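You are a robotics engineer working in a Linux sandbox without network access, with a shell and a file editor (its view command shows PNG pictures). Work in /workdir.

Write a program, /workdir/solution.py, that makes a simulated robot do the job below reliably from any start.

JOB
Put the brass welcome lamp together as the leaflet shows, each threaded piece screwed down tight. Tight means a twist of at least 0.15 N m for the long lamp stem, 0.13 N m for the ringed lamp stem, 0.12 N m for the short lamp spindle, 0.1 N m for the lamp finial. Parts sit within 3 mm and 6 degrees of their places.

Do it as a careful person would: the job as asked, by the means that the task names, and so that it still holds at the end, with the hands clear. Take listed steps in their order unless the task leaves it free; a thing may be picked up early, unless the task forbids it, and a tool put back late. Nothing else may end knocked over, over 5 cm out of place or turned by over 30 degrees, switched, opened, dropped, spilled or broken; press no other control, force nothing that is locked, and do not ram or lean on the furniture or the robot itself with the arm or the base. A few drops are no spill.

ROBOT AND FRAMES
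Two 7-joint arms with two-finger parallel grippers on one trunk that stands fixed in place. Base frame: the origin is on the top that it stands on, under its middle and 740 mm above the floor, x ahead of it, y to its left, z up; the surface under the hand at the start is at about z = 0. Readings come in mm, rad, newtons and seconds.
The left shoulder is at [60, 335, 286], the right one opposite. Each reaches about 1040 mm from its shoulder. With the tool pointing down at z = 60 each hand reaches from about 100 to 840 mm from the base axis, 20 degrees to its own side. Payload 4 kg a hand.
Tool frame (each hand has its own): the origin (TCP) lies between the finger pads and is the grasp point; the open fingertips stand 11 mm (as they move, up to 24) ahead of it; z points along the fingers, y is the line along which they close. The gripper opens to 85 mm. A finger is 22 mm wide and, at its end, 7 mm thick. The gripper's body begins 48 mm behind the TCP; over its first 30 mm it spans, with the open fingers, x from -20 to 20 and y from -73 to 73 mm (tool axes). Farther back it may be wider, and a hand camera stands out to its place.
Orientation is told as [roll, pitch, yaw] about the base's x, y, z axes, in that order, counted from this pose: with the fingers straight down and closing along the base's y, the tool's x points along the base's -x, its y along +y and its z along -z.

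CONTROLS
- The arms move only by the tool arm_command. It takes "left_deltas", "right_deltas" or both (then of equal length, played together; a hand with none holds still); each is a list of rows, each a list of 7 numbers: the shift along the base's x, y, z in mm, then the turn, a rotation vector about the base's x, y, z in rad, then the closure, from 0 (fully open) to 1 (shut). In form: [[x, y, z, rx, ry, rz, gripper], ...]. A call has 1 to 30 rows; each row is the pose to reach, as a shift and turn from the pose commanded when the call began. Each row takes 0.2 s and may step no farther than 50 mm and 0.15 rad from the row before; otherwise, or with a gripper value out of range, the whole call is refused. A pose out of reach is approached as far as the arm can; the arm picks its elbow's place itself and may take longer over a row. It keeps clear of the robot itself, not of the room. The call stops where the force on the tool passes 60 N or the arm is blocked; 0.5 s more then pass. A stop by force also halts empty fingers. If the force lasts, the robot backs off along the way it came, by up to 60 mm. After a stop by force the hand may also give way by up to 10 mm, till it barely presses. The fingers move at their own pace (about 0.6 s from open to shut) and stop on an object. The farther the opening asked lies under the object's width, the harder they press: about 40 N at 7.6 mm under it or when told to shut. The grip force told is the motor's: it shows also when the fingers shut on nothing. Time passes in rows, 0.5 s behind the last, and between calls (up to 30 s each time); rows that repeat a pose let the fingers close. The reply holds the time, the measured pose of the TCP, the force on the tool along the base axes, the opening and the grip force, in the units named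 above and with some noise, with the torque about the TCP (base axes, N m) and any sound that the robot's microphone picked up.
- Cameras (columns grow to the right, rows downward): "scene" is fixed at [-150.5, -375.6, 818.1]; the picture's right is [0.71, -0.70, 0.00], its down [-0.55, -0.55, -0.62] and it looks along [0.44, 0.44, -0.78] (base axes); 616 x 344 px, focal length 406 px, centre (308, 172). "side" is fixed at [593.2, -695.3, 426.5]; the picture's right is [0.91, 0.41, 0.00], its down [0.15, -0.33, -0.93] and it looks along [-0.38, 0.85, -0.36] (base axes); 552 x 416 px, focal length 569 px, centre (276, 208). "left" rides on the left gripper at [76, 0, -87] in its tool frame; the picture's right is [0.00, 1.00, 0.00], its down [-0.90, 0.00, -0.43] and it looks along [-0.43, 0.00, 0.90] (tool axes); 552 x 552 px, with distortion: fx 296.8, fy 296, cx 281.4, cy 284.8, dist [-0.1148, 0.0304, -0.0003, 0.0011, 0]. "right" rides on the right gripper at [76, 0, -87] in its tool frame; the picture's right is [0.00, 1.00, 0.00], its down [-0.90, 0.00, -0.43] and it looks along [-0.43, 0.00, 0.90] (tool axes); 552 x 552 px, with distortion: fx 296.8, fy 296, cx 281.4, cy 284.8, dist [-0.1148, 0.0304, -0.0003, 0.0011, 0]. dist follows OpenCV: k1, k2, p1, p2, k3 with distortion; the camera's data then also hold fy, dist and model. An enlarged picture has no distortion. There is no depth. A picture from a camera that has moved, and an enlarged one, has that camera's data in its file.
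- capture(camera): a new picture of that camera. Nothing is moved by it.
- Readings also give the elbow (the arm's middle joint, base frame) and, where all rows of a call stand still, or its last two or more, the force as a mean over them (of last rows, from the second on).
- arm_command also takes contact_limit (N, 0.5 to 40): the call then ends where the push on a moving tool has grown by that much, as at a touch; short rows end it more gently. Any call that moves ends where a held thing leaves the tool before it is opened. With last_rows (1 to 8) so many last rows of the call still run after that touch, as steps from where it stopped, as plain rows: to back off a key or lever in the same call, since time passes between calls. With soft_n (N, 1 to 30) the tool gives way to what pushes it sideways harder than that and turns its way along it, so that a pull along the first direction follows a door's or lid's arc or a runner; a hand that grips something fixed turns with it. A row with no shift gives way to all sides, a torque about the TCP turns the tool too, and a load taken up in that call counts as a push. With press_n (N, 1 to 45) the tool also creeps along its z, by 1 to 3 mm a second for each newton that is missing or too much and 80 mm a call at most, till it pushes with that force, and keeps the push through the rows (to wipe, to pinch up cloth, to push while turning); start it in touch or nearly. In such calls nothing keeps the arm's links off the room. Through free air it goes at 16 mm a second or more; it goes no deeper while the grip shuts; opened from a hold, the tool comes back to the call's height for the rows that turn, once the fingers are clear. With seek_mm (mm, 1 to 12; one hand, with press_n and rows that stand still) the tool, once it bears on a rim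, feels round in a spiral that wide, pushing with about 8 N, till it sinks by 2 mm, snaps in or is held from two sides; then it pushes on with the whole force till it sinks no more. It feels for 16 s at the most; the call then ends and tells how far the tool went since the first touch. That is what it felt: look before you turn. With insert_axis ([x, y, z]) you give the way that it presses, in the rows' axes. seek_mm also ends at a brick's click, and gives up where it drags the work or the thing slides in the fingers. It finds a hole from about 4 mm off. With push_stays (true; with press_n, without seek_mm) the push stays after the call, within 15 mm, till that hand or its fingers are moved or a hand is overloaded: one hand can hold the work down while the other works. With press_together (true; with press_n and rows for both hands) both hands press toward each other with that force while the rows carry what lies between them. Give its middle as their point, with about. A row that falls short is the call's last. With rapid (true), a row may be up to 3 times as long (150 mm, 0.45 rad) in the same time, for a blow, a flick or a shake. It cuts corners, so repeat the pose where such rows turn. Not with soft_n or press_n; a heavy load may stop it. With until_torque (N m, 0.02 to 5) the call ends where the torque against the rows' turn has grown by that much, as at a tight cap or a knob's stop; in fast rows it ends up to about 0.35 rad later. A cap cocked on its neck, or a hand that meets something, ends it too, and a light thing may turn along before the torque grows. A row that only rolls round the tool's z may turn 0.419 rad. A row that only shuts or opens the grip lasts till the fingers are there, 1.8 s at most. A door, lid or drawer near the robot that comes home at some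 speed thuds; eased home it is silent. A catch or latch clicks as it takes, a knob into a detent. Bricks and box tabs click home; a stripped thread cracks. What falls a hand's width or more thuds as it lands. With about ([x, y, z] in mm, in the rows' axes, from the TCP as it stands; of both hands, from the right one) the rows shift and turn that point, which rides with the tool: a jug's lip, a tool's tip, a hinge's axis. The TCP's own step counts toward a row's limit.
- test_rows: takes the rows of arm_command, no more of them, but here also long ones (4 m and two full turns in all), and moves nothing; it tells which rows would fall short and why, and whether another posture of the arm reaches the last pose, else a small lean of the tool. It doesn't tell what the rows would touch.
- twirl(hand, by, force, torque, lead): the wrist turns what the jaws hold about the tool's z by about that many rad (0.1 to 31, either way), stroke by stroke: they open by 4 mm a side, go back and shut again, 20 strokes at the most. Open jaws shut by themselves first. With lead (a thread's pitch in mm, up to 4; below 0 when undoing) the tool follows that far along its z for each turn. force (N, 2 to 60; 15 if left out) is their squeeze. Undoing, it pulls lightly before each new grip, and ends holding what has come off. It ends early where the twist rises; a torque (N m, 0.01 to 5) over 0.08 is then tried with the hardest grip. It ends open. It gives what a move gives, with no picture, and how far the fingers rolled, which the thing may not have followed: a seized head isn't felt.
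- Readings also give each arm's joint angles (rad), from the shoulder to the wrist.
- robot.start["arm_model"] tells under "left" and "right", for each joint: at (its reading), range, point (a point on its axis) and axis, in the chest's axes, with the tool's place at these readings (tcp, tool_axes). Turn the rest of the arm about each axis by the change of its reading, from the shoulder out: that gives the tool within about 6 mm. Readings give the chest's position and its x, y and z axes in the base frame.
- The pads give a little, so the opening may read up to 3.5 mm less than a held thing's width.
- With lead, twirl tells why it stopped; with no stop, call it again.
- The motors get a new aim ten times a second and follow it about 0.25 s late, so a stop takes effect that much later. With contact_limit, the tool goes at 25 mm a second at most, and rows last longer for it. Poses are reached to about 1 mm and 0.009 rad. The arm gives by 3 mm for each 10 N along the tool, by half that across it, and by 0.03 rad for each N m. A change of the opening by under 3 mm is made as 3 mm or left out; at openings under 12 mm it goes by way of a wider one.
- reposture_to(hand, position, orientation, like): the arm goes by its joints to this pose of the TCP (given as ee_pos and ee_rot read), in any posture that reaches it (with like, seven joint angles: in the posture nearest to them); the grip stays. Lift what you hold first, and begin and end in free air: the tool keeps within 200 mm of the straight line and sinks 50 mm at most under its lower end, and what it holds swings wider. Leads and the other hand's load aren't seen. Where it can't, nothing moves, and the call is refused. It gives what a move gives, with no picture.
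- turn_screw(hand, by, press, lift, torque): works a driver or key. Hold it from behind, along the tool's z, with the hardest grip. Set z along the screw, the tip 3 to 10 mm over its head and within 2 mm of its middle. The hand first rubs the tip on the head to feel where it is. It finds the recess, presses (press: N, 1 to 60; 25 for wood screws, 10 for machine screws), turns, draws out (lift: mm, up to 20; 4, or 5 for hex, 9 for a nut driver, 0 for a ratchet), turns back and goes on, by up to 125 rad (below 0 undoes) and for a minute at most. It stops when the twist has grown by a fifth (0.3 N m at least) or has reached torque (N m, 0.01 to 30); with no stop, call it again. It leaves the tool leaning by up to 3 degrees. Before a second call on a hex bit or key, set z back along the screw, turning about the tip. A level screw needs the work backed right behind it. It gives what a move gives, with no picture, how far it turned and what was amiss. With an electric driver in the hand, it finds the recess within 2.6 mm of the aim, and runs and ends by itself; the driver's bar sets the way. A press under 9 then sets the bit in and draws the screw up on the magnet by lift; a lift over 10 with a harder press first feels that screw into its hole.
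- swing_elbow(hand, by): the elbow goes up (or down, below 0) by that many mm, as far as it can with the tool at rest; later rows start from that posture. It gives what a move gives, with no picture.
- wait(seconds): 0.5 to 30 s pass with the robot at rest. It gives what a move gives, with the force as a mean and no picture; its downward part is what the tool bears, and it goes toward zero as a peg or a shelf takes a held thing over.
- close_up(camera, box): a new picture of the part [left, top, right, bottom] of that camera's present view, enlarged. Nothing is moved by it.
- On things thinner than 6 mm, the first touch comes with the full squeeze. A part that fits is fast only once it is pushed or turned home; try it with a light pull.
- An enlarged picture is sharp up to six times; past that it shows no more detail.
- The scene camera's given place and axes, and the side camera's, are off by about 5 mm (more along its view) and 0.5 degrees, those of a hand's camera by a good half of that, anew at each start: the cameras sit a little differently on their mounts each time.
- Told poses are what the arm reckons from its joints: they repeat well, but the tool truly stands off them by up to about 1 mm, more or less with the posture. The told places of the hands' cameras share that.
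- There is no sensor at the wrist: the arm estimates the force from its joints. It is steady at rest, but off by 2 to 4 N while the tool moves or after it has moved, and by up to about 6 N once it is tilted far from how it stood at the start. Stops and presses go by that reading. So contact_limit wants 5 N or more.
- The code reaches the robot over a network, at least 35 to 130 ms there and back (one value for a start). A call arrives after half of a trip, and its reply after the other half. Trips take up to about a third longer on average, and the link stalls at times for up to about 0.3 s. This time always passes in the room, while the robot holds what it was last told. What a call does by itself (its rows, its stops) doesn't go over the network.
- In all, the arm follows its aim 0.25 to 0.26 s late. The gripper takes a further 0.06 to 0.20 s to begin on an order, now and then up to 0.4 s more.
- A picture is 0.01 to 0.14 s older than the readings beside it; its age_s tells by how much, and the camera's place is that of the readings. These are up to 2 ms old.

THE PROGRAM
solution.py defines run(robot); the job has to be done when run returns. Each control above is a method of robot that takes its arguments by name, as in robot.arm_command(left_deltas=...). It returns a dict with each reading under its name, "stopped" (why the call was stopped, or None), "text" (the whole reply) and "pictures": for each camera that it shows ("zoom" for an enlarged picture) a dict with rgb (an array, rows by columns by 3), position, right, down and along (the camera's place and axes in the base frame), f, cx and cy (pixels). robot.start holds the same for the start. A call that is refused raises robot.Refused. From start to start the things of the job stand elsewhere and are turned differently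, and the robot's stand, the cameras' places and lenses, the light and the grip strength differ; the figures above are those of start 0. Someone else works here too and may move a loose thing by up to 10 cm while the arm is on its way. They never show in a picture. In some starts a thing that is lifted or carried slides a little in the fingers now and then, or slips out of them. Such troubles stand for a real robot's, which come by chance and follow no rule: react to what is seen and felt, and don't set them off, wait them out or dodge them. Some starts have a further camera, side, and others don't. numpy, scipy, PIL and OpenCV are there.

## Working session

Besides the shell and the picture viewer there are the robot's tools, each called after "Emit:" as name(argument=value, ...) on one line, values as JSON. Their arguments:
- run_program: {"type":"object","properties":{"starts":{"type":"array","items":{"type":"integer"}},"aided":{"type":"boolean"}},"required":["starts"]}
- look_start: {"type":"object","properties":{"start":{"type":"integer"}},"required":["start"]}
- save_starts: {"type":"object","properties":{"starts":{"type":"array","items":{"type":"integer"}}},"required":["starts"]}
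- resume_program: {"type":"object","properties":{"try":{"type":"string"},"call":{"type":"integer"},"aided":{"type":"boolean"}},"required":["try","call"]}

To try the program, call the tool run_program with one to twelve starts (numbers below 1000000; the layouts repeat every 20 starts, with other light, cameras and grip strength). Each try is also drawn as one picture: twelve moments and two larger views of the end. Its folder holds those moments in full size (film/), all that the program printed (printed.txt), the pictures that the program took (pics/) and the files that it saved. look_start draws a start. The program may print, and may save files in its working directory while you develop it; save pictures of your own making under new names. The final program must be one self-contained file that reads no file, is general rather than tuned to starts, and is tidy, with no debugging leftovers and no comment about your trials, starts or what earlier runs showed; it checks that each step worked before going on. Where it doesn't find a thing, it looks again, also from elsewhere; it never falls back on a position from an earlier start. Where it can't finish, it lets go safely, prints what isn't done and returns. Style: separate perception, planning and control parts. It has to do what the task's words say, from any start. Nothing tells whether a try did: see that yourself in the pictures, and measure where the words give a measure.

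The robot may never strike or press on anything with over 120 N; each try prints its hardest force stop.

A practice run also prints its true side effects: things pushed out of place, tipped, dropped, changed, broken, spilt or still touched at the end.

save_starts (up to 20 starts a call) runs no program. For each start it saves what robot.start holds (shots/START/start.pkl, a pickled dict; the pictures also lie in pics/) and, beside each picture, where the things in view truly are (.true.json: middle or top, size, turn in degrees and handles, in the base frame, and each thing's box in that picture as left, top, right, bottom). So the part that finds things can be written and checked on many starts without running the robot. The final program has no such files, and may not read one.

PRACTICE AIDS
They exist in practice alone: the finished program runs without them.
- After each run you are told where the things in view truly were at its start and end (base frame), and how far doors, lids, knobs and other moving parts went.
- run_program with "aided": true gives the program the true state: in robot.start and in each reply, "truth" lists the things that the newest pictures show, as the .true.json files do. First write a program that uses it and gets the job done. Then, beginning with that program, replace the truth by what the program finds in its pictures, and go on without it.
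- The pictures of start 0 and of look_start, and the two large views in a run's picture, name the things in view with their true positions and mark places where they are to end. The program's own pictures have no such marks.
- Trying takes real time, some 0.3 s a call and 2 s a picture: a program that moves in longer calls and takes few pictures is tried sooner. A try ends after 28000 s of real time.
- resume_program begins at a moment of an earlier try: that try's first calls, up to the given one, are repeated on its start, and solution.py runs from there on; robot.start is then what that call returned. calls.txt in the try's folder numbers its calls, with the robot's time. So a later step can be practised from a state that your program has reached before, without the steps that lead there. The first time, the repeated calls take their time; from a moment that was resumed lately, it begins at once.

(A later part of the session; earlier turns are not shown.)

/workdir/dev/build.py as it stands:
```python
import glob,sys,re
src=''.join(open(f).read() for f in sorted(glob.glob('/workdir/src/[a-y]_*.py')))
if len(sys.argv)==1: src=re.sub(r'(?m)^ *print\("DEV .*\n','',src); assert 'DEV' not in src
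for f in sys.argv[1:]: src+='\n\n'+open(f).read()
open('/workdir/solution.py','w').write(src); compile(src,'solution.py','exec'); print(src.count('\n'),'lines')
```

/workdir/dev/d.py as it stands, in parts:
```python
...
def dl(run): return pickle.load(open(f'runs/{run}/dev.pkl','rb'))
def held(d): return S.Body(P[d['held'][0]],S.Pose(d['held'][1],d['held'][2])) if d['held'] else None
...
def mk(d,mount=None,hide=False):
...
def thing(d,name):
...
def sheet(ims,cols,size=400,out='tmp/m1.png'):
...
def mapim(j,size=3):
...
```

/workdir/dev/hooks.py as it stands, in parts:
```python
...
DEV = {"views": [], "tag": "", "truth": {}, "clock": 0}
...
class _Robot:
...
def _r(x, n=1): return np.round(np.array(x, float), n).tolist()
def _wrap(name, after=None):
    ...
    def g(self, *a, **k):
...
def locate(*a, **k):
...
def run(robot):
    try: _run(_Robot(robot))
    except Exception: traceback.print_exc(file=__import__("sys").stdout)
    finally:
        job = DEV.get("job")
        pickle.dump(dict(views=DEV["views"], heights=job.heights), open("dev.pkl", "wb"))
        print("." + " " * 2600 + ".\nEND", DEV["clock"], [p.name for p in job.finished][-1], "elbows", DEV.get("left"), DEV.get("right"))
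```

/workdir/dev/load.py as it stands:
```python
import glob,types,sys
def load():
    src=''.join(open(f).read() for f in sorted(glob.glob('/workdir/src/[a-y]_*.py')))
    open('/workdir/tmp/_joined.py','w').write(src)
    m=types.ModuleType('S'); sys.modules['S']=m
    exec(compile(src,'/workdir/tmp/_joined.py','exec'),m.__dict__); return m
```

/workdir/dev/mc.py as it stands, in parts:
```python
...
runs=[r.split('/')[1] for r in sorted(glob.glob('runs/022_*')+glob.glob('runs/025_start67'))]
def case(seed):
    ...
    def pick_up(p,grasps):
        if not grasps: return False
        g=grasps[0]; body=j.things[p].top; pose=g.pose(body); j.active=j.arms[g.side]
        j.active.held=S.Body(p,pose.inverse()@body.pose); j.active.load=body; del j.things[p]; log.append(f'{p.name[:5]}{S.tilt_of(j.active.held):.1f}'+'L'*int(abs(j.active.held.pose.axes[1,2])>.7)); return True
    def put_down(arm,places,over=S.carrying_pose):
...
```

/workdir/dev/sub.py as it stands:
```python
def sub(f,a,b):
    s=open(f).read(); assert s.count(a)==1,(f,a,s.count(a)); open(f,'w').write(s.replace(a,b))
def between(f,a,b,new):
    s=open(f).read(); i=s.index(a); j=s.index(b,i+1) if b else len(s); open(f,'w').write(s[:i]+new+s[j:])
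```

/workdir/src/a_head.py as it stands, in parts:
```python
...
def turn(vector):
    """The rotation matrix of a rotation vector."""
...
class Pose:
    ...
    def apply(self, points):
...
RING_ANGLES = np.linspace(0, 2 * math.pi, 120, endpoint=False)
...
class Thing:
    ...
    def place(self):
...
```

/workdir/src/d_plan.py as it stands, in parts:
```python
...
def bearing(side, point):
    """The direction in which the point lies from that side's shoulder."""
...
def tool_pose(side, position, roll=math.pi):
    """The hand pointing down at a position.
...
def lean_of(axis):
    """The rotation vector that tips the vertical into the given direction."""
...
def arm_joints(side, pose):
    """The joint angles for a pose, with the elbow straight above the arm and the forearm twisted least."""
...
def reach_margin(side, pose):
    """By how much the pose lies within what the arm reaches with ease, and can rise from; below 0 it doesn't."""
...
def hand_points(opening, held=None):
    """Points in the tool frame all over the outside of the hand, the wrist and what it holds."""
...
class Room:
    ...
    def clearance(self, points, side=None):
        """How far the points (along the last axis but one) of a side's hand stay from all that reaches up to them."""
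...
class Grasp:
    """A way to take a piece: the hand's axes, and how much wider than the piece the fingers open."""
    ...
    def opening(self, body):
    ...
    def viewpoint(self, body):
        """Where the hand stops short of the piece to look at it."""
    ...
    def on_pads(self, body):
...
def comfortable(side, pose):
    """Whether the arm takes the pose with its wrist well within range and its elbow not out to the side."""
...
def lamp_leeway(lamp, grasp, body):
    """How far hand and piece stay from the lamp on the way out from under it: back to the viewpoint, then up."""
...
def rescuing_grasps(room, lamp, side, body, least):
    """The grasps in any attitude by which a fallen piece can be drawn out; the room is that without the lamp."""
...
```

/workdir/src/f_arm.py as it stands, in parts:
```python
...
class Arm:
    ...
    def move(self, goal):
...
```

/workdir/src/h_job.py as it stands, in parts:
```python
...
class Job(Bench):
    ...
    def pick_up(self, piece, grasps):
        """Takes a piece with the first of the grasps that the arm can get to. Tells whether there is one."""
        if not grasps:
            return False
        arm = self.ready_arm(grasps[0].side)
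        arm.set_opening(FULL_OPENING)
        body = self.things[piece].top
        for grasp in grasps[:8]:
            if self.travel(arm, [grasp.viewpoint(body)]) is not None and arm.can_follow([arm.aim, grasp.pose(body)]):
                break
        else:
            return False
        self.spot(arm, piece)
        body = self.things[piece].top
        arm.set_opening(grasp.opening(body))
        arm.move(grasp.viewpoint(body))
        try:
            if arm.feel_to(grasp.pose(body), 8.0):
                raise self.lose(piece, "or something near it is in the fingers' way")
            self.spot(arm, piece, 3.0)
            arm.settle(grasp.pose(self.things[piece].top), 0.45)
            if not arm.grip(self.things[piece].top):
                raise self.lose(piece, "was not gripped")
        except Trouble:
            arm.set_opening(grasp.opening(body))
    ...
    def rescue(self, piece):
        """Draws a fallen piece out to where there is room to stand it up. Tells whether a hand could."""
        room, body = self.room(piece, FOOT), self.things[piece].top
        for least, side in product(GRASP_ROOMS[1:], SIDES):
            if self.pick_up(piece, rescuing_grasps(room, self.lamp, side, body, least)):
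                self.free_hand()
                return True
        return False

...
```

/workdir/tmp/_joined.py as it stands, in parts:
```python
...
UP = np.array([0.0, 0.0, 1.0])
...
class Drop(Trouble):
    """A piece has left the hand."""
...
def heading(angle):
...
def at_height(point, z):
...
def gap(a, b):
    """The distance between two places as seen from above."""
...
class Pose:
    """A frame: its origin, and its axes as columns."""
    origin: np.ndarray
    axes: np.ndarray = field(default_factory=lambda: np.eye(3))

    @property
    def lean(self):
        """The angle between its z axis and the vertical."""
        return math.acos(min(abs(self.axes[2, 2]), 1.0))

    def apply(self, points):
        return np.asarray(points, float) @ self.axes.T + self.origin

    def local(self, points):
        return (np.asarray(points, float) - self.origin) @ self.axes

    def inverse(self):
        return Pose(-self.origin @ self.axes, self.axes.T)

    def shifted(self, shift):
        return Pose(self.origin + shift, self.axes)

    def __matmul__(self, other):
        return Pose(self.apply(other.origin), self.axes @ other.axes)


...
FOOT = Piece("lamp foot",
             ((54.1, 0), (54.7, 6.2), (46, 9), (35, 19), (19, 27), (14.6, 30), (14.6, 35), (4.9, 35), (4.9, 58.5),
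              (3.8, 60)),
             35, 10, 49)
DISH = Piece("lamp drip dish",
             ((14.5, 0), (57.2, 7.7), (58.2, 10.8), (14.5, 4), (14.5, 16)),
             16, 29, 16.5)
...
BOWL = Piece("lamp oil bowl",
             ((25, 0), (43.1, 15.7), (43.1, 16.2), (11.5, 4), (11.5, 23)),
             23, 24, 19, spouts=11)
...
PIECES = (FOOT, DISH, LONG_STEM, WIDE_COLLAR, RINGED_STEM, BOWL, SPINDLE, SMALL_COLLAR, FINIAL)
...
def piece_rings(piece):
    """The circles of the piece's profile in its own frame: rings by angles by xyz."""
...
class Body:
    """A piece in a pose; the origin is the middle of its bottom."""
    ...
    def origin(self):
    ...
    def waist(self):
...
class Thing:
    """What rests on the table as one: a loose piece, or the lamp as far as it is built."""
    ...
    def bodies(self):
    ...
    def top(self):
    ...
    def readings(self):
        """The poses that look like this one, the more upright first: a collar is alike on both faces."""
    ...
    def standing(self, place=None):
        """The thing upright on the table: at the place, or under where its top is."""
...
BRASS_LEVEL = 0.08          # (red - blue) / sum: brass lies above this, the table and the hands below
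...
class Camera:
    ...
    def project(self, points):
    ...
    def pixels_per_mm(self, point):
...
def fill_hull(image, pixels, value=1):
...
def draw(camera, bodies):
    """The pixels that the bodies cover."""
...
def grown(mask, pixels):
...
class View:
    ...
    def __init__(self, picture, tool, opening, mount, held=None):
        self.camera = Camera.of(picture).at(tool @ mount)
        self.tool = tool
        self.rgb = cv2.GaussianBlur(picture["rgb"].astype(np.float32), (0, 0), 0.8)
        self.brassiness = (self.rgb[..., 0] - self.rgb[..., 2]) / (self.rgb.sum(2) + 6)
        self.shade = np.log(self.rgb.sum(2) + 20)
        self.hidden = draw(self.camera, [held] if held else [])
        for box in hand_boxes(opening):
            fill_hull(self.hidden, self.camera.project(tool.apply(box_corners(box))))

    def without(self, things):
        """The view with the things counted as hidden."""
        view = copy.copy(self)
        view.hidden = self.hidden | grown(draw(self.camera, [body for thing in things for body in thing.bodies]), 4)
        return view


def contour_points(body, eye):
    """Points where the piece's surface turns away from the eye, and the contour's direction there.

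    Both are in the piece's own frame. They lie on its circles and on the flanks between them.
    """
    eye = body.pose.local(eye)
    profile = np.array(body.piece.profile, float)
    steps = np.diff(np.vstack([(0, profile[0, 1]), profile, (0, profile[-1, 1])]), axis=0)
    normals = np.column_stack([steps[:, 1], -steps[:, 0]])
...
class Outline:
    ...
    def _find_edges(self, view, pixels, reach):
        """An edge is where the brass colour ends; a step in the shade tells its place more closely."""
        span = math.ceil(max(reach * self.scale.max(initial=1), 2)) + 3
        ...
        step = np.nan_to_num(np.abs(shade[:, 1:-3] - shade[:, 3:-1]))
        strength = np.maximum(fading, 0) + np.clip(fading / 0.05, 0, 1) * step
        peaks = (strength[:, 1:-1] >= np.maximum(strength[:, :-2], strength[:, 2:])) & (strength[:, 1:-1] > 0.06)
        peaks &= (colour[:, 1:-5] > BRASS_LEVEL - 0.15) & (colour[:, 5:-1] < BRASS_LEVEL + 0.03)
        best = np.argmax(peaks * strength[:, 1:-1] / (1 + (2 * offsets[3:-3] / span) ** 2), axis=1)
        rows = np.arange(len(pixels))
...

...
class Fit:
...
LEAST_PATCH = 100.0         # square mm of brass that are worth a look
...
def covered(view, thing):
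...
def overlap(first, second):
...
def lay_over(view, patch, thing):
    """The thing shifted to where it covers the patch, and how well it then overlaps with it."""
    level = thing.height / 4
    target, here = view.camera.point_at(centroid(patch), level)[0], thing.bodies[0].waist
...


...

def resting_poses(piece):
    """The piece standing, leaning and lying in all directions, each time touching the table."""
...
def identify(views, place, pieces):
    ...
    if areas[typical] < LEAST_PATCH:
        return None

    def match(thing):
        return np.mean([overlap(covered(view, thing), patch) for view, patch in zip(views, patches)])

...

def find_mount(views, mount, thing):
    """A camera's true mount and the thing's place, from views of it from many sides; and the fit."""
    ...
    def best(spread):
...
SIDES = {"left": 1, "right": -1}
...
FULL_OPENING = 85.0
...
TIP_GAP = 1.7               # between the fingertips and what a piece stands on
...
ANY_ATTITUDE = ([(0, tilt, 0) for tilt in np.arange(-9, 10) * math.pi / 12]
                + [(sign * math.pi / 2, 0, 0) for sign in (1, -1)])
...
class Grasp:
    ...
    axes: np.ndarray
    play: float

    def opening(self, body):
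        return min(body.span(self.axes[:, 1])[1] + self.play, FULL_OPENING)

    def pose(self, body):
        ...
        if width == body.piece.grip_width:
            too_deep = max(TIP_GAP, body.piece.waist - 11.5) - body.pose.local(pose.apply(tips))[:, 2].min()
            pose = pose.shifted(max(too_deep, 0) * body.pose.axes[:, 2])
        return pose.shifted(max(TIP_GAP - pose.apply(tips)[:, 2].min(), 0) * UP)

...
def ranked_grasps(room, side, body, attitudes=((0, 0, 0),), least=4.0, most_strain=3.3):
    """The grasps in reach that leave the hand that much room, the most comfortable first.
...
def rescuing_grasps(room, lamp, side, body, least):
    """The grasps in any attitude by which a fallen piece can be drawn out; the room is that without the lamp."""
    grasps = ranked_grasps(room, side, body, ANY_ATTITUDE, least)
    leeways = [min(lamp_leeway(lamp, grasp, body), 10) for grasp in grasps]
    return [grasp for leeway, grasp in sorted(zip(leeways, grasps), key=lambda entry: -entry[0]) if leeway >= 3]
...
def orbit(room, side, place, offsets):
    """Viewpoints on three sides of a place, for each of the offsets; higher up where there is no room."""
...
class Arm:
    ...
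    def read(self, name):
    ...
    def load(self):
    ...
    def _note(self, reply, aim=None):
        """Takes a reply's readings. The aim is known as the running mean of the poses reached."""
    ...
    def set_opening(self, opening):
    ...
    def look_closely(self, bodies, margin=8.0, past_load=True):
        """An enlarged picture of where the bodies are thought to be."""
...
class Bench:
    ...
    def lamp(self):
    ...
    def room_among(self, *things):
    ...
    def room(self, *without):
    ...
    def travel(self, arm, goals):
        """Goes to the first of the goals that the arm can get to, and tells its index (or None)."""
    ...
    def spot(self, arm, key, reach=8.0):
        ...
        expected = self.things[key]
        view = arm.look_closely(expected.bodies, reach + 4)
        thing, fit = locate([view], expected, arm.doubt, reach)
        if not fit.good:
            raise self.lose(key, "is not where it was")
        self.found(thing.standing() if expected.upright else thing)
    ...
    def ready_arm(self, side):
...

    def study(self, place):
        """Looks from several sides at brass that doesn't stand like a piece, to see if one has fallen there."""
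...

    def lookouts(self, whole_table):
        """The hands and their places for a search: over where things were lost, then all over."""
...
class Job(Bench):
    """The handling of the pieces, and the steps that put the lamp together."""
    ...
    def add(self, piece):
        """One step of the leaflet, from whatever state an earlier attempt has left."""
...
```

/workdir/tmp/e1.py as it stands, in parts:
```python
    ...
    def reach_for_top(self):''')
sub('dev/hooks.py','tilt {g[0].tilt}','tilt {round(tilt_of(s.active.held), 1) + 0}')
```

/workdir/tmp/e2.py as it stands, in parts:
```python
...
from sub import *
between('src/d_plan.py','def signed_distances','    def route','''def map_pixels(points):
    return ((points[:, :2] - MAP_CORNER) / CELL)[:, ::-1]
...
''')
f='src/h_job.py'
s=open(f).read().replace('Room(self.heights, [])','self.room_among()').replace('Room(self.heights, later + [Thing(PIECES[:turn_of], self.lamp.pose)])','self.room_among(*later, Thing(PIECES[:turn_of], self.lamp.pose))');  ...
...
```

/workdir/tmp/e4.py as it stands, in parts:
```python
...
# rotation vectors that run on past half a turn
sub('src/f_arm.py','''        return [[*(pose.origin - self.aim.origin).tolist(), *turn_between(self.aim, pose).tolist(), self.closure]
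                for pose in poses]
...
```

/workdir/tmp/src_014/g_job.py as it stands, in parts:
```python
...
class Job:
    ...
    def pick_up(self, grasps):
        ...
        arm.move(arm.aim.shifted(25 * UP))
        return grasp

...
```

```bash
cd /workdir && python3 - <<'E'
import sys; sys.path.insert(0,'dev')
from sub import sub,between
a,d,f,h='src/a_head.py','src/d_plan.py','src/f_arm.py','src/h_job.py'
sub(h,'''        arm.move(grasp.viewpoint(body))
        return True''','''        return grasp''')
sub(h,'''that the arm can get to. Tells whether there is one."""
        if not grasps:
            return False''','''that the arm can get to, and tells it (or None)."""
        if not grasps:
            return None''')
sub(h,'''                break
        else:
            return False
        self.spot''','''                break
        else:
            return None
        self.spot''')
sub(h,'''            if self.pick_up(piece, rescuing_grasps(room, self.lamp, side, body, least)):
''','''            grasp = self.pick_up(piece, rescuing_grasps(room, self.lamp, side, body, least))
            if grasp:
                self.active.move(grasp.viewpoint(self.active.load))
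''')
sub('dev/mc.py',"del j.things[p];","j.active.move=lambda g:None; del j.things[p];")
sub('dev/mc.py',"[1,2])>.7)); return True","[1,2])>.7)); return g")
E
cat > tmp/why.py <<'E'
import os; os.environ['WHY']='1'
import sys; seeds=eval(sys.argv[1]); sys.argv=['x','1']; sys.path.insert(0,'dev')
from mc import *
import collections
from itertools import product
for seed in seeds:
    j,piece,t=case(seed); body=t.top; room=j.room(piece,S.FOOT); rel=body.waist-j.lamp.place
    why=collections.Counter(); best=[0,0]
    for side in S.SIDES:
        tipped=S.lean_of(body.pose.axes[:,2]); lr=math.atan2(-tipped[0],tipped[1])-S.bearing(side,body.waist)
        for a,roll in product(S.ANY_ATTITUDE,lr+S.RING_ANGLES[::5]):
            axes=S.turn(tipped)@S.tool_pose(side,body.waist,roll).axes@S.turn(a); g=S.Grasp(side,axes,8.)
            if axes[2,2]>-math.cos(1.06) or not g.on_pads(body): continue
            pose,vp,pts=g.pose(body),g.viewpoint(body),S.hand_points(g.opening(body))
            if S.reach_margin(side,pose)<-100: continue
            lw=S.lamp_leeway(j.lamp,g,body); best[0]=max(best[0],lw)
            if lw<3: continue
            if min(room.clearance(pose.apply(pts),side),room.clearance(vp.apply(pts),side)-4)<-4: why['room']+=1; continue
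            if pose.apply(pts[pts[:,2]<-40])[:,2].min()<8: why['table']+=1; continue
            q=S.arm_joints(side,pose)
            if np.abs(q[4::2]).sum()>3.3: why['strain']+=1; continue
            if min(S.reach_margin(side,pose),S.reach_margin(side,vp))<0: why['reach']+=1; continue
            if not(S.comfortable(side,pose) and S.comfortable(side,vp)): why['bend' if abs(q[5])>1.55 else 'spin' if abs(q[6])>2.45 else 'outward']+=1; continue
            why['ok']+=1
    print(seed,piece.name[:6],'lamp',np.round(j.lamp.place[:2]),'rel',np.round(rel[:2]),'ax',np.round(body.pose.axes[:2,2],1),round(float(best[0]),1),dict(why))
E
python3 tmp/why.py "(126,63,16,64,12,25,82,130,153,66,26,156,20)"
```

```text
126 ringed lamp [361. 110.] rel [ 68. -13.] ax [-0.1 -1. ] 14.2 {'room': 14}
63 ringed lamp [436. 298.] rel [ 82. -16.] ax [-0.  1.] 28.8 {'room': 7}
16 short  lamp [259. 182.] rel [-74.  25.] ax [0.8 0.6] 5.8 {'room': 5}
64 short  lamp [ 334. -144.] rel [-57. -46.] ax [ 0.2 -1. ] 7.2 {'room': 6}
12 short  lamp [ 334. -144.] rel [ 68. -23.] ax [ 0.9 -0.4] 13.2 {'room': 10}
25 short  lamp [ 334. -144.] rel [76. -6.] ax [0.7 0.7] 6.4 {'room': 20}
82 short  lamp [295. -69.] rel [ 52. -57.] ax [-0.1 -1. ] 6.4 {'room': 16, 'spin': 2, 'outward': 2, 'table': 1, 'strain': 1}
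130 short  lamp [203. 141.] rel [75. 35.] ax [0.6 0.8] 14.4 {'room': 22}
153 short  lamp [362. 303.] rel [-114.   91.] ax [0.7 0.8] 82.5 {'strain': 5, 'reach': 10, 'table': 2, 'spin': 3, 'room': 4, 'outward': 3}
66 lamp f lamp [116. 106.] rel [-19. -73.] ax [-0.7  0.7] 6.6 {'room': 10}
26 lamp f lamp [203. 141.] rel [15. 68.] ax [-1.   0.2] 13.0 {'room': 5}
156 lamp f lamp [203. 141.] rel [69. 10.] ax [ 0.4 -0.9] 7.8 {'room': 10}
20 lamp f lamp [249. -17.] rel [-72.  10.] ax [-0.1  1. ] 10.2 {'room': 10}
```

```bash
cd /workdir && python3 - <<'E'
s=open('tmp/why.py').read()
s=s.replace("why['room']+=1; continue","rooms.append((min(room.clearance(pose.apply(pts),side),room.clearance(vp.apply(pts),side)-4),side,pose,vp,pts,lw)); continue").replace("best=[0,0]","best=[0,0]; rooms=[]")
s=s[:s.index("    print(seed")]+'''    txt=''
    for c,side,pose,vp,pts,lw in sorted(rooms,key=lambda r:-r[0])[:2]:
        P_=np.vstack([pose.apply(pts),vp.apply(pts)]); cl=room.clearance(P_[:,None],side); i=cl.argmin(); 
        txt+=f" | {side} c{c:.0f} lean {pose.lean:.2f} at {np.round(P_[i])} bare {j.room_among().clearance(P_[i][None]):.0f} things {room.clearance(P_[i][None]):.0f}"
    print(seed,np.round(body.waist[:2]),txt)
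'''
open('tmp/why2.py','w').write(s)
E
python3 tmp/why2.py "(126,63,16,64,12,25,82,130,153,66,26,156,20)"
```

```text
126 [428.  97.]  | left c-38 lean 0.26 at [566.  81. 157.] bare -34 things -34 | right c-38 lean 0.26 at [566.  81. 157.] bare -34 things -34
63 [518. 282.]  | left c-18 lean 0.26 at [631. 253. 132.] bare -18 things -18 | left c-51 lean 0.52 at [719. 279. 262.] bare -50 things -50
16 [185. 208.]  | left c-37 lean 0.79 at [-16.   8. 258.] bare -33 things -33 | right c-37 lean 0.79 at [-16.   8. 258.] bare -33 things -33
64 [ 277. -190.]  | left c-6 lean 0.52 at [  77. -285.  314.] bare -2 things -2 | left c-6 lean 0.52 at [  87. -290.  319.] bare -2 things -2
12 [ 402. -167.]  | left c-16 lean 0.52 at [ 573. -212.  222.] bare -15 things -15 | right c-16 lean 0.52 at [ 573. -212.  222.] bare -15 things -15
25 [ 411. -150.]  | left c-15 lean 0.52 at [ 529. -157.  122.] bare -11 things -11 | right c-15 lean 0.52 at [ 529. -157.  122.] bare -11 things -11
82 [ 347. -126.]  | left c-7 lean 0.52 at [ 495. -140.   79.] bare -7 things -7 | right c-7 lean 0.79 at [ 396. -145.   54.] bare 82 things -7
130 [278. 176.]  | left c-24 lean 1.05 at [443. 132. 100.] bare -20 things -20 | right c-24 lean 1.05 at [443. 132. 100.] bare -20 things -20
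153 [248. 395.]  | left c-6 lean 1.05 at [ 36. 656. 175.] bare -2 things -2 | left c-6 lean 1.05 at [ 43. 656. 185.] bare -2 things -2
66 [97. 33.]  | left c-40 lean 0.52 at [-15.  -3. 128.] bare -39 things -39 | right c-40 lean 0.52 at [-15.  -3. 128.] bare -39 things -39
26 [218. 209.]  | left c-15 lean 0.52 at [300. 277. 122.] bare -11 things -11 | left c-39 lean 0.79 at [303. 287.  83.] bare -35 things -35
156 [272. 150.]  | left c-72 lean 0.52 at [423. 232. 118.] bare -68 things -68 | right c-72 lean 0.52 at [423. 232. 118.] bare -68 things -68
20 [177.  -7.]  | left c-35 lean 0.52 at [  0.  -2. 217.] bare -35 things -35 | right c-35 lean 0.52 at [  0.  -2. 217.] bare -35 things -35
```

```bash
cd /workdir && cat > tmp/mp.py <<'E'
import os; os.environ['WHY']='1'
import sys; sys.argv=['x','1']; sys.path.insert(0,'dev')
from mc import *
ims=[]
for seed in (130,25,82):
    j,piece,t=case(seed); ims.append(mapim(j,2)[:, 60:-60]); print(runs[seed%len(runs)])
cv2.imwrite('tmp/m1.png',cv2.resize(np.hstack(ims),None,fx=.8,fy=.8,interpolation=cv2.INTER_AREA))
E
python3 tmp/mp.py
```

```text
022_start33
025_start67
022_start42
```

View /workdir/tmp/m1.png

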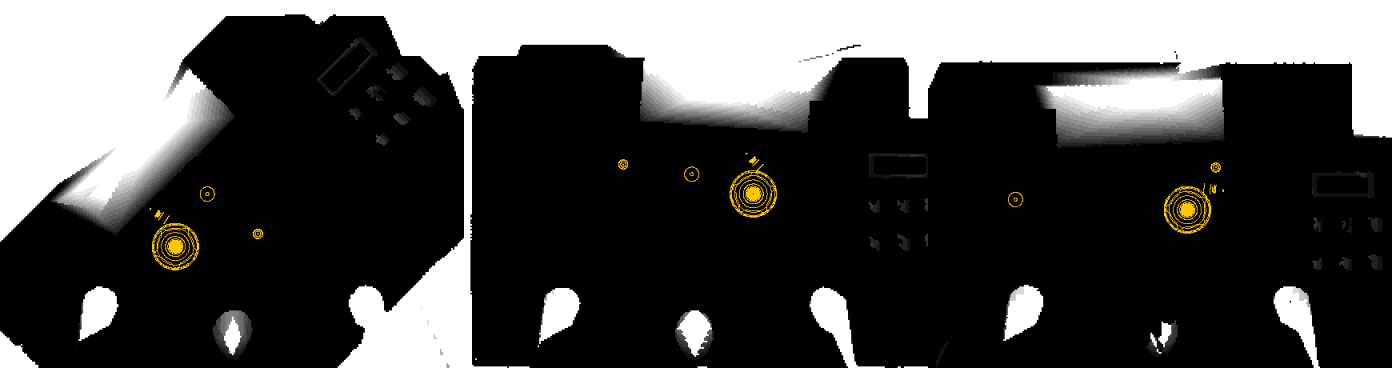

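```bash
cd /workdir && cat > tmp/v.py <<'E'
import sys; sys.path.insert(0,'dev')
from d import *
ims=[]
for run in ('023_start23','023_start25','023_start28','023_start45'):
    D=dl(run); V=D['views']; 
    c=[(i,d) for i,d in enumerate(V) if i>len(V)-260 and d['things'] and ('study' in d['tag'] or 'inspect' in d['tag'] or 'look_around' in d['tag']) and d['picture']['f']>400 and d['missing']]
    lamp=thing(V[-1],'lamp foot')
    c=[(i,d) for i,d in c if np.abs(mk(d).camera.project(lamp.place+45*S.UP)-276).max()<120][-30:]
    print(run,len(V),[(i,d['tag'].split('/')[-1][:5]) for i,d in c][:8],np.round(lamp.place))
    for i,d in c[:1]+c[-1:]:
        v=mk(d); ims.append(np.clip(v.raw[:,:,::-1]*1.3,0,255).astype(np.uint8))
sheet(ims,4,350)
E
python3 tmp/v.py
```

```text
023_start23 339 [(248, 'look_'), (250, 'look_'), (252, 'look_'), (254, 'look_'), (256, 'look_'), (258, 'look_'), (260, 'look_'), (262, 'look_')] [269. -48.   0.]
023_start25 390 [(259, 'look_'), (277, 'look_'), (285, 'look_'), (287, 'look_'), (295, 'look_'), (297, 'look_'), (304, 'look_'), (306, 'look_')] [332. 178.   0.]
023_start28 342 [(238, 'look_'), (246, 'look_'), (249, 'look_'), (257, 'look_'), (259, 'look_'), (261, 'look_'), (263, 'look_'), (265, 'look_')] [217. -81.   0.]
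023_start45 421 [] [330. 180.   0.]
```

View /workdir/tmp/m1.png

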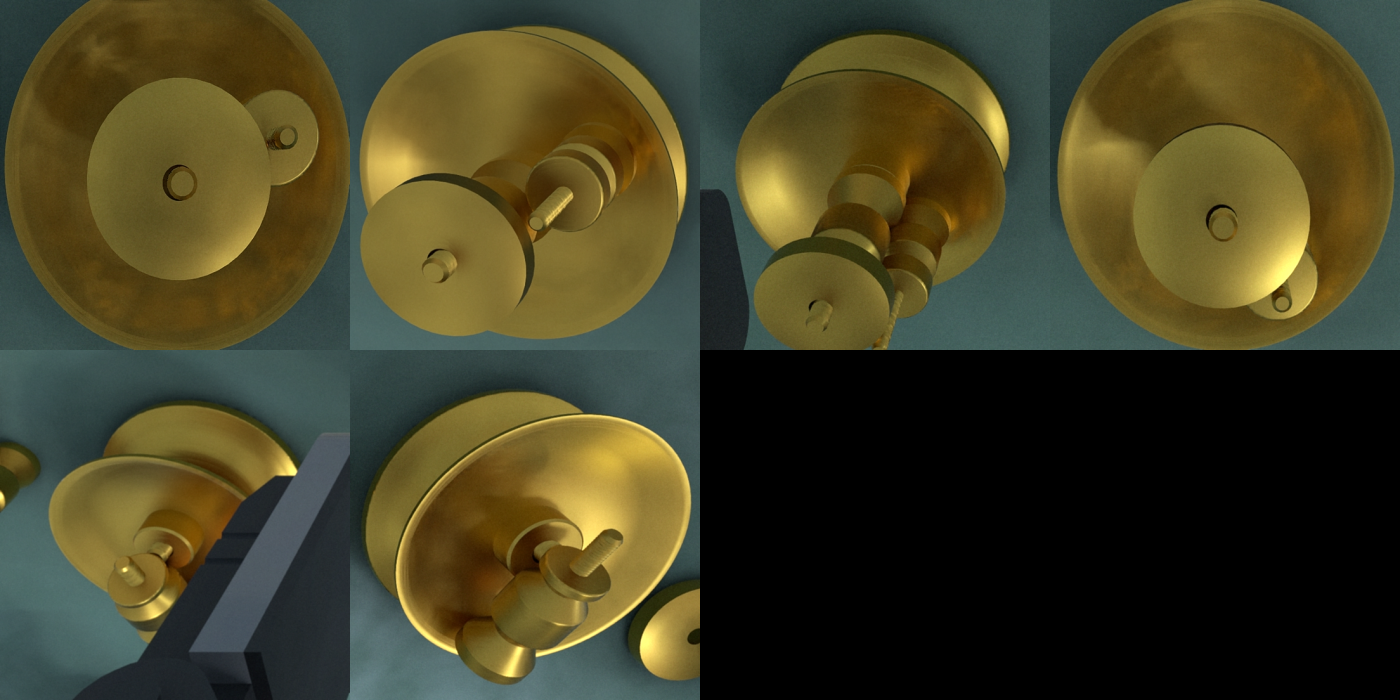

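```bash
cd /workdir && python3 - <<'E'
import sys; sys.path.insert(0,'dev')
from sub import sub,between
a,b,c,d,f,g,h=['src/'+x+'.py' for x in 'a_head b_see c_scene d_plan f_arm g_bench h_job'.split()]
sub(a,'''    @property
    def upright(self):''','''    @property
    def floor(self):
        """The height of its lowest point."""
        return self.bodies[0].rings()[..., 2].min()

    @property
    def upright(self):''')
sub(b,'''        self.tool = tool
''','''        self.tool = tool
        self.on_brass = False           # whether outlines are sought against other brass, too
''')
between(b,'    def without(self, things):','def contour_points','''    def without(self, things):
        """The view with the things counted as hidden."""
        view = copy.copy(self)
        view.hidden = self.hidden | grown(draw(self.camera, [body for thing in things for body in thing.bodies]), 4)
        return view

    def into(self, lamp, floor):
        """The view for a piece that lies on the lamp at that height: what is built on above hides it."""
        view = self.without([Thing((body.piece,), body.pose) for body in lamp.bodies if body.origin[2] > floor])
        view.on_brass = True
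        return view


''')
sub(b,'''        strength = np.maximum(fading, 0) + np.clip(fading / 0.05, 0, 1) * step
        peaks = (strength[:, 1:-1] >= np.maximum(strength[:, :-2], strength[:, 2:])) & (strength[:, 1:-1] > 0.06)
        peaks &= (colour[:, 1:-5] > BRASS_LEVEL - 0.15) & (colour[:, 5:-1] < BRASS_LEVEL + 0.03)
''','''        strength = np.maximum(fading, 0) + np.clip(fading / 0.05, view.on_brass, 1) * step
        peaks = (strength[:, 1:-1] >= np.maximum(strength[:, :-2], strength[:, 2:])) & (strength[:, 1:-1] > 0.06)
        peaks &= (colour[:, 1:-5] > BRASS_LEVEL - 0.15) & ((colour[:, 5:-1] < BRASS_LEVEL + 0.03) | view.on_brass)
''')
sub(c,'level = thing.height / 4','level = (3 * thing.floor + thing.height) / 4')
between(c,'def resting_poses(piece):','def find_mount','''def resting_poses(piece, floor):
    """The piece standing, leaning and lying in all directions, each time with its lowest point at that height."""
    tips = [tilt * heading(angle) for tilt in (0.4, 1.0, math.pi / 2, 2.1) for angle in RING_ANGLES[::6]]
    for axes in map(turn, [np.zeros(3)] + tips):
        yield Thing((piece,), Pose((floor - (piece_rings(piece) @ axes[2]).min()) * UP, axes))


def patch_at(view, place):
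    """The patch of brass that covers the most of the place in the view."""
    near = np.zeros(view.hidden.shape, np.uint8)
    fill_hull(near, view.camera.project([place + 25 * heading(angle) for angle in RING_ANGLES[::6]]))
    brass = (view.brassiness > BRASS_LEVEL) & (view.hidden == 0)
    labels = cv2.connectedComponents(brass.astype(np.uint8))[1]
    return brass & (labels == np.argmax(np.bincount(labels[brass & (near > 0)], minlength=1)))


def patch_in(view, vessel):
    """The patch that sharp edges mark out on the smooth inside of the dish or the bowl."""
    scale = view.camera.pixels_per_mm(vessel.origin)
    rings, inside = view.camera.project(vessel.rings()), np.zeros(view.hidden.shape, np.uint8)
    fill_hull(inside, rings[2, np.cos(5 * RING_ANGLES) <= 0])
    fill_hull(inside, rings[3:], 0)
    inside = ~grown(inside == 0, round(3 * scale)) & (view.hidden == 0)
    slope = np.hypot(*np.gradient(view.shade))
    edges = inside & (slope > 0.03)
    labels = cv2.connectedComponents(grown(edges, round(3 * scale)).astype(np.uint8))[1]
    chosen = edges & (labels == np.argmax(np.bincount(labels[edges], minlength=1)))
    patch = np.zeros(inside.shape, np.uint8)
    if chosen.any():
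        fill_hull(patch, np.argwhere(chosen)[:, ::-1])
    return patch > view.hidden


def identify(views, patches, place, pieces):
    """Which of the pieces rests near the place, in whatever pose, by its patches in views from several sides."""
    areas = [patch.sum() / view.camera.pixels_per_mm(place) ** 2 for view, patch in zip(views, patches)]
    typical = np.argsort(areas)[len(views) // 2]
    if areas[typical] < LEAST_PATCH:
        return None

    def match(thing):
        return np.mean([overlap(covered(view, thing), patch) for view, patch in zip(views, patches)])

    found = []
    for piece in pieces:
        laid = [lay_over(views[typical], patches[typical], thing) for thing in resting_poses(piece, place[2])]
        for guess in sorted((thing for thing, share in laid if share > 0.3), key=match, reverse=True)[:5]:
            thing, fit = locate(views, guess, (5.0, 0.3), 10.0)
            print("DEV identify", piece.name, round(match(guess), 2), round(match(thing), 2), round(fit.support, 2), round(fit.agreement, 2), fit.points, np.round(thing.place, 1), np.round(thing.pose.axes[:, 2], 2))
            if fit.good and fit.points > 150 and match(thing) > 0.5 and thing.floor > -4:
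                found.append((fit.agreement + match(thing), thing))
    return max(found, key=lambda entry: entry[0])[1].readings()[0] if found else None


''')
between(g,'    def study(self, place):','    def lookouts','''    def circle(self, body, offsets):
        """Close views of where the body is from several sides, by the hand that gets round it best."""
        room = self.room()
        plans = {side: orbit(room, side, body.origin, np.array(offsets)) for side in SIDES}
        side = max(SIDES, key=lambda side: len(plans[side]) + 2.5 * (self.arms[side] is self.active))
        if len(plans[side]) < 2:
            return []
        arm = self.ready_arm(side)
        arm.set_opening(FULL_OPENING)
        return [arm.look_closely([body], 12.0) for pose in plans[side] if self.travel(arm, [pose]) is not None]

    def note_fallen(self, views, patches, place):
        pieces = [key for key in self.missing if len(self.things.get(key, Thing((key,))).pieces) == 1]
        thing = identify(views, patches, place, pieces) if len(views) > 1 else None
        if thing:
            self.found(thing.standing() if thing.upright else thing)

    def study(self, place):
        """Looks from several sides at brass that doesn't stand like a piece, to see if one has fallen there."""
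        spot = Body(FOOT, Pose(at_height(place, 0)))
        views = [view.without(self.known) for view in self.circle(spot, [(76, 0, 130), (10, 0, 130)])]
        self.note_fallen(views, [patch_at(view, place) for view in views], spot.origin)

    def study_vessel(self, vessel):
        """Looks from several sides into the lamp's dish or bowl, to see if a piece has fallen into it."""
        height, floor = max(self.lamp.height + 45, 150), vessel.origin + 6 * UP
        views = [view.into(self.lamp, floor[2]) for view in self.circle(vessel, [(-30, 0, height), (-90, 0, height)])]
        self.note_fallen(views, [patch_in(view, vessel) for view in views], floor)

''')
s=open(g).read()
s+='''        for vessel in self.lamp.bodies[::-1] if FOOT not in self.missing else []:
            if self.missing and vessel.piece in (DISH, BOWL) and not self.laden:
                self.study_vessel(vessel)
'''
open(g,'w').write(s)
sub(g,'''        view = arm.look_closely(expected.bodies, reach + 4)
''','''        view = arm.look_closely(expected.bodies, reach + 4)
        if expected.floor > FOOT.shoulder:
            view = view.into(self.lamp, expected.floor)
''')
sub(d,'''    play: float

''','''    play: float
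    tip_gap: float = TIP_GAP

''')
sub(d,'''too_deep = max(TIP_GAP, body.piece.waist - 11.5)''','''too_deep = max(self.tip_gap, body.piece.waist - 11.5)''')
sub(d,'''        return pose.shifted(max(TIP_GAP - pose.apply(tips)[:, 2].min(), 0) * UP)''','''        floor = max(body.rings()[..., 2].min(), 0)
        return pose.shifted(max(floor + self.tip_gap - pose.apply(tips)[:, 2].min(), 0) * UP)''')
between(d,'    grasps = ranked_grasps(room, side, body, ANY_ATTITUDE, least)','    leeways =','''    deep = ranked_grasps(room, side, body, ANY_ATTITUDE, least)
    grasps = [grasp for grasp in deep + [replace(grasp, tip_gap=5.0) for grasp in deep] if grasp.on_pads(body)]
''')
open('dev/drops2.py','w').write('''# ---- development: drops pieces close to the lamp, from a stage that depends on the start
import random
_aim = Job.take_aim
DEV["dropped"] = set()
def _faim(self, arm, attempt):
    _aim(self, arm, attempt)
    piece = arm.held.piece
    rng = DEV.setdefault("rng", random.Random(int(self.lamp.place[0] * 1000) + SEED))
    first = DEV.setdefault("first", rng.choice(FIRST))
    if piece in DEV["dropped"] or PIECES.index(piece) < first or piece is BOWL: return
    DEV["dropped"].add(piece)
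    out = at_height(arm.load.origin - self.lamp.place, 0); r = rng.uniform(*RADII)
    arm.move(arm.aim.shifted(out * (r / np.linalg.norm(out) - 1) - rng.uniform(0, 16) * UP))
    rows = [[0, 0, 0, 0, 0, 0, 1 - (piece.grip_width + 8) / 85]] * 4
    arm._note(arm.robot.arm_command(**{f"{arm.side}_deltas": rows}))
    load, arm.held = arm.load, None
    arm.closure = rows[0][6]
    print("FORCED DROP", piece.name, "lamp gap", round(r))
    DEV["fell"] = piece
    raise Drop(load)
Job.take_aim = _faim
def _told(s, o, *a):
    piece = DEV.pop("fell", None)
    if piece:
        t = DEV["truth"].get(piece.name, {})
        mine = s.things.get(piece)
        return f"FELL {piece.name} truth {t.get('centre')} {t.get('size')} mine " + ("MISSING" if piece in s.missing else "ON LAMP" if mine is None else f"{_r(mine.top.pose.apply(piece.height / 2 * UP))} axis {_r(mine.pose.axes[:, 2], 2)} r {gap(mine.top.waist, s.lamp.place):.0f}")
_wrap("search", _told)
_wrap("rescue", lambda s, o, p: f"{p.name} {o}")
_wrap("study_vessel", lambda s, o, v: f"{v.piece.name} -> missing {[k.name for k in s.missing]}")
for _n in ("fetch", "relocate"): _wrap(_n)
_add = Job.add
def _fadd(self, piece):
    try: _add(self, piece)
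    except Trouble as t:
        DEV["nf"] = DEV.get("nf", 0) + ("is not found" in str(t))
        if DEV["nf"] >= NF: raise SystemExit
        raise
Job.add = _fadd
_run2 = run
def run(robot):
    try: _run2(robot)
    except SystemExit: pass
ATTEMPTS, SEED, NF, FIRST, RADII = 6, 0, 1, (2, 3, 4, 6, 7, 8), (15, 60)
''')
s=open('dev/hooks.py').read().replace('print("." + " " * 2600 + ".\\nEND"','print("." + " " * 2600 + ".\\nEND"'); open('dev/hooks.py','w').write(s)
E
python3 dev/build.py dev/hooks.py dev/drops2.py; export OMP_NUM_THREADS=1; python3 dev/mc.py "[112,1,16,43]" 2>&1 | tail -4
```

```text
2037 lines
  File "/workdir/dev/mc.py", line 45, in <module>
    rr=[r for r in res if r[2]==k]; print(S.PIECES[k].name,sum(r[5] for r in rr),'/',len(rr),'max t',max(r[7] for r in rr),'aside',sum(len(r[6])>1 for r in rr),'fails',sorted((r[3],r[4],r[0]) for r in rr if not r[5])[-14:])
                                                                                                     ~~~^^^^^^^^^^^^^^^^^^
ValueError: max() iterable argument is empty
```

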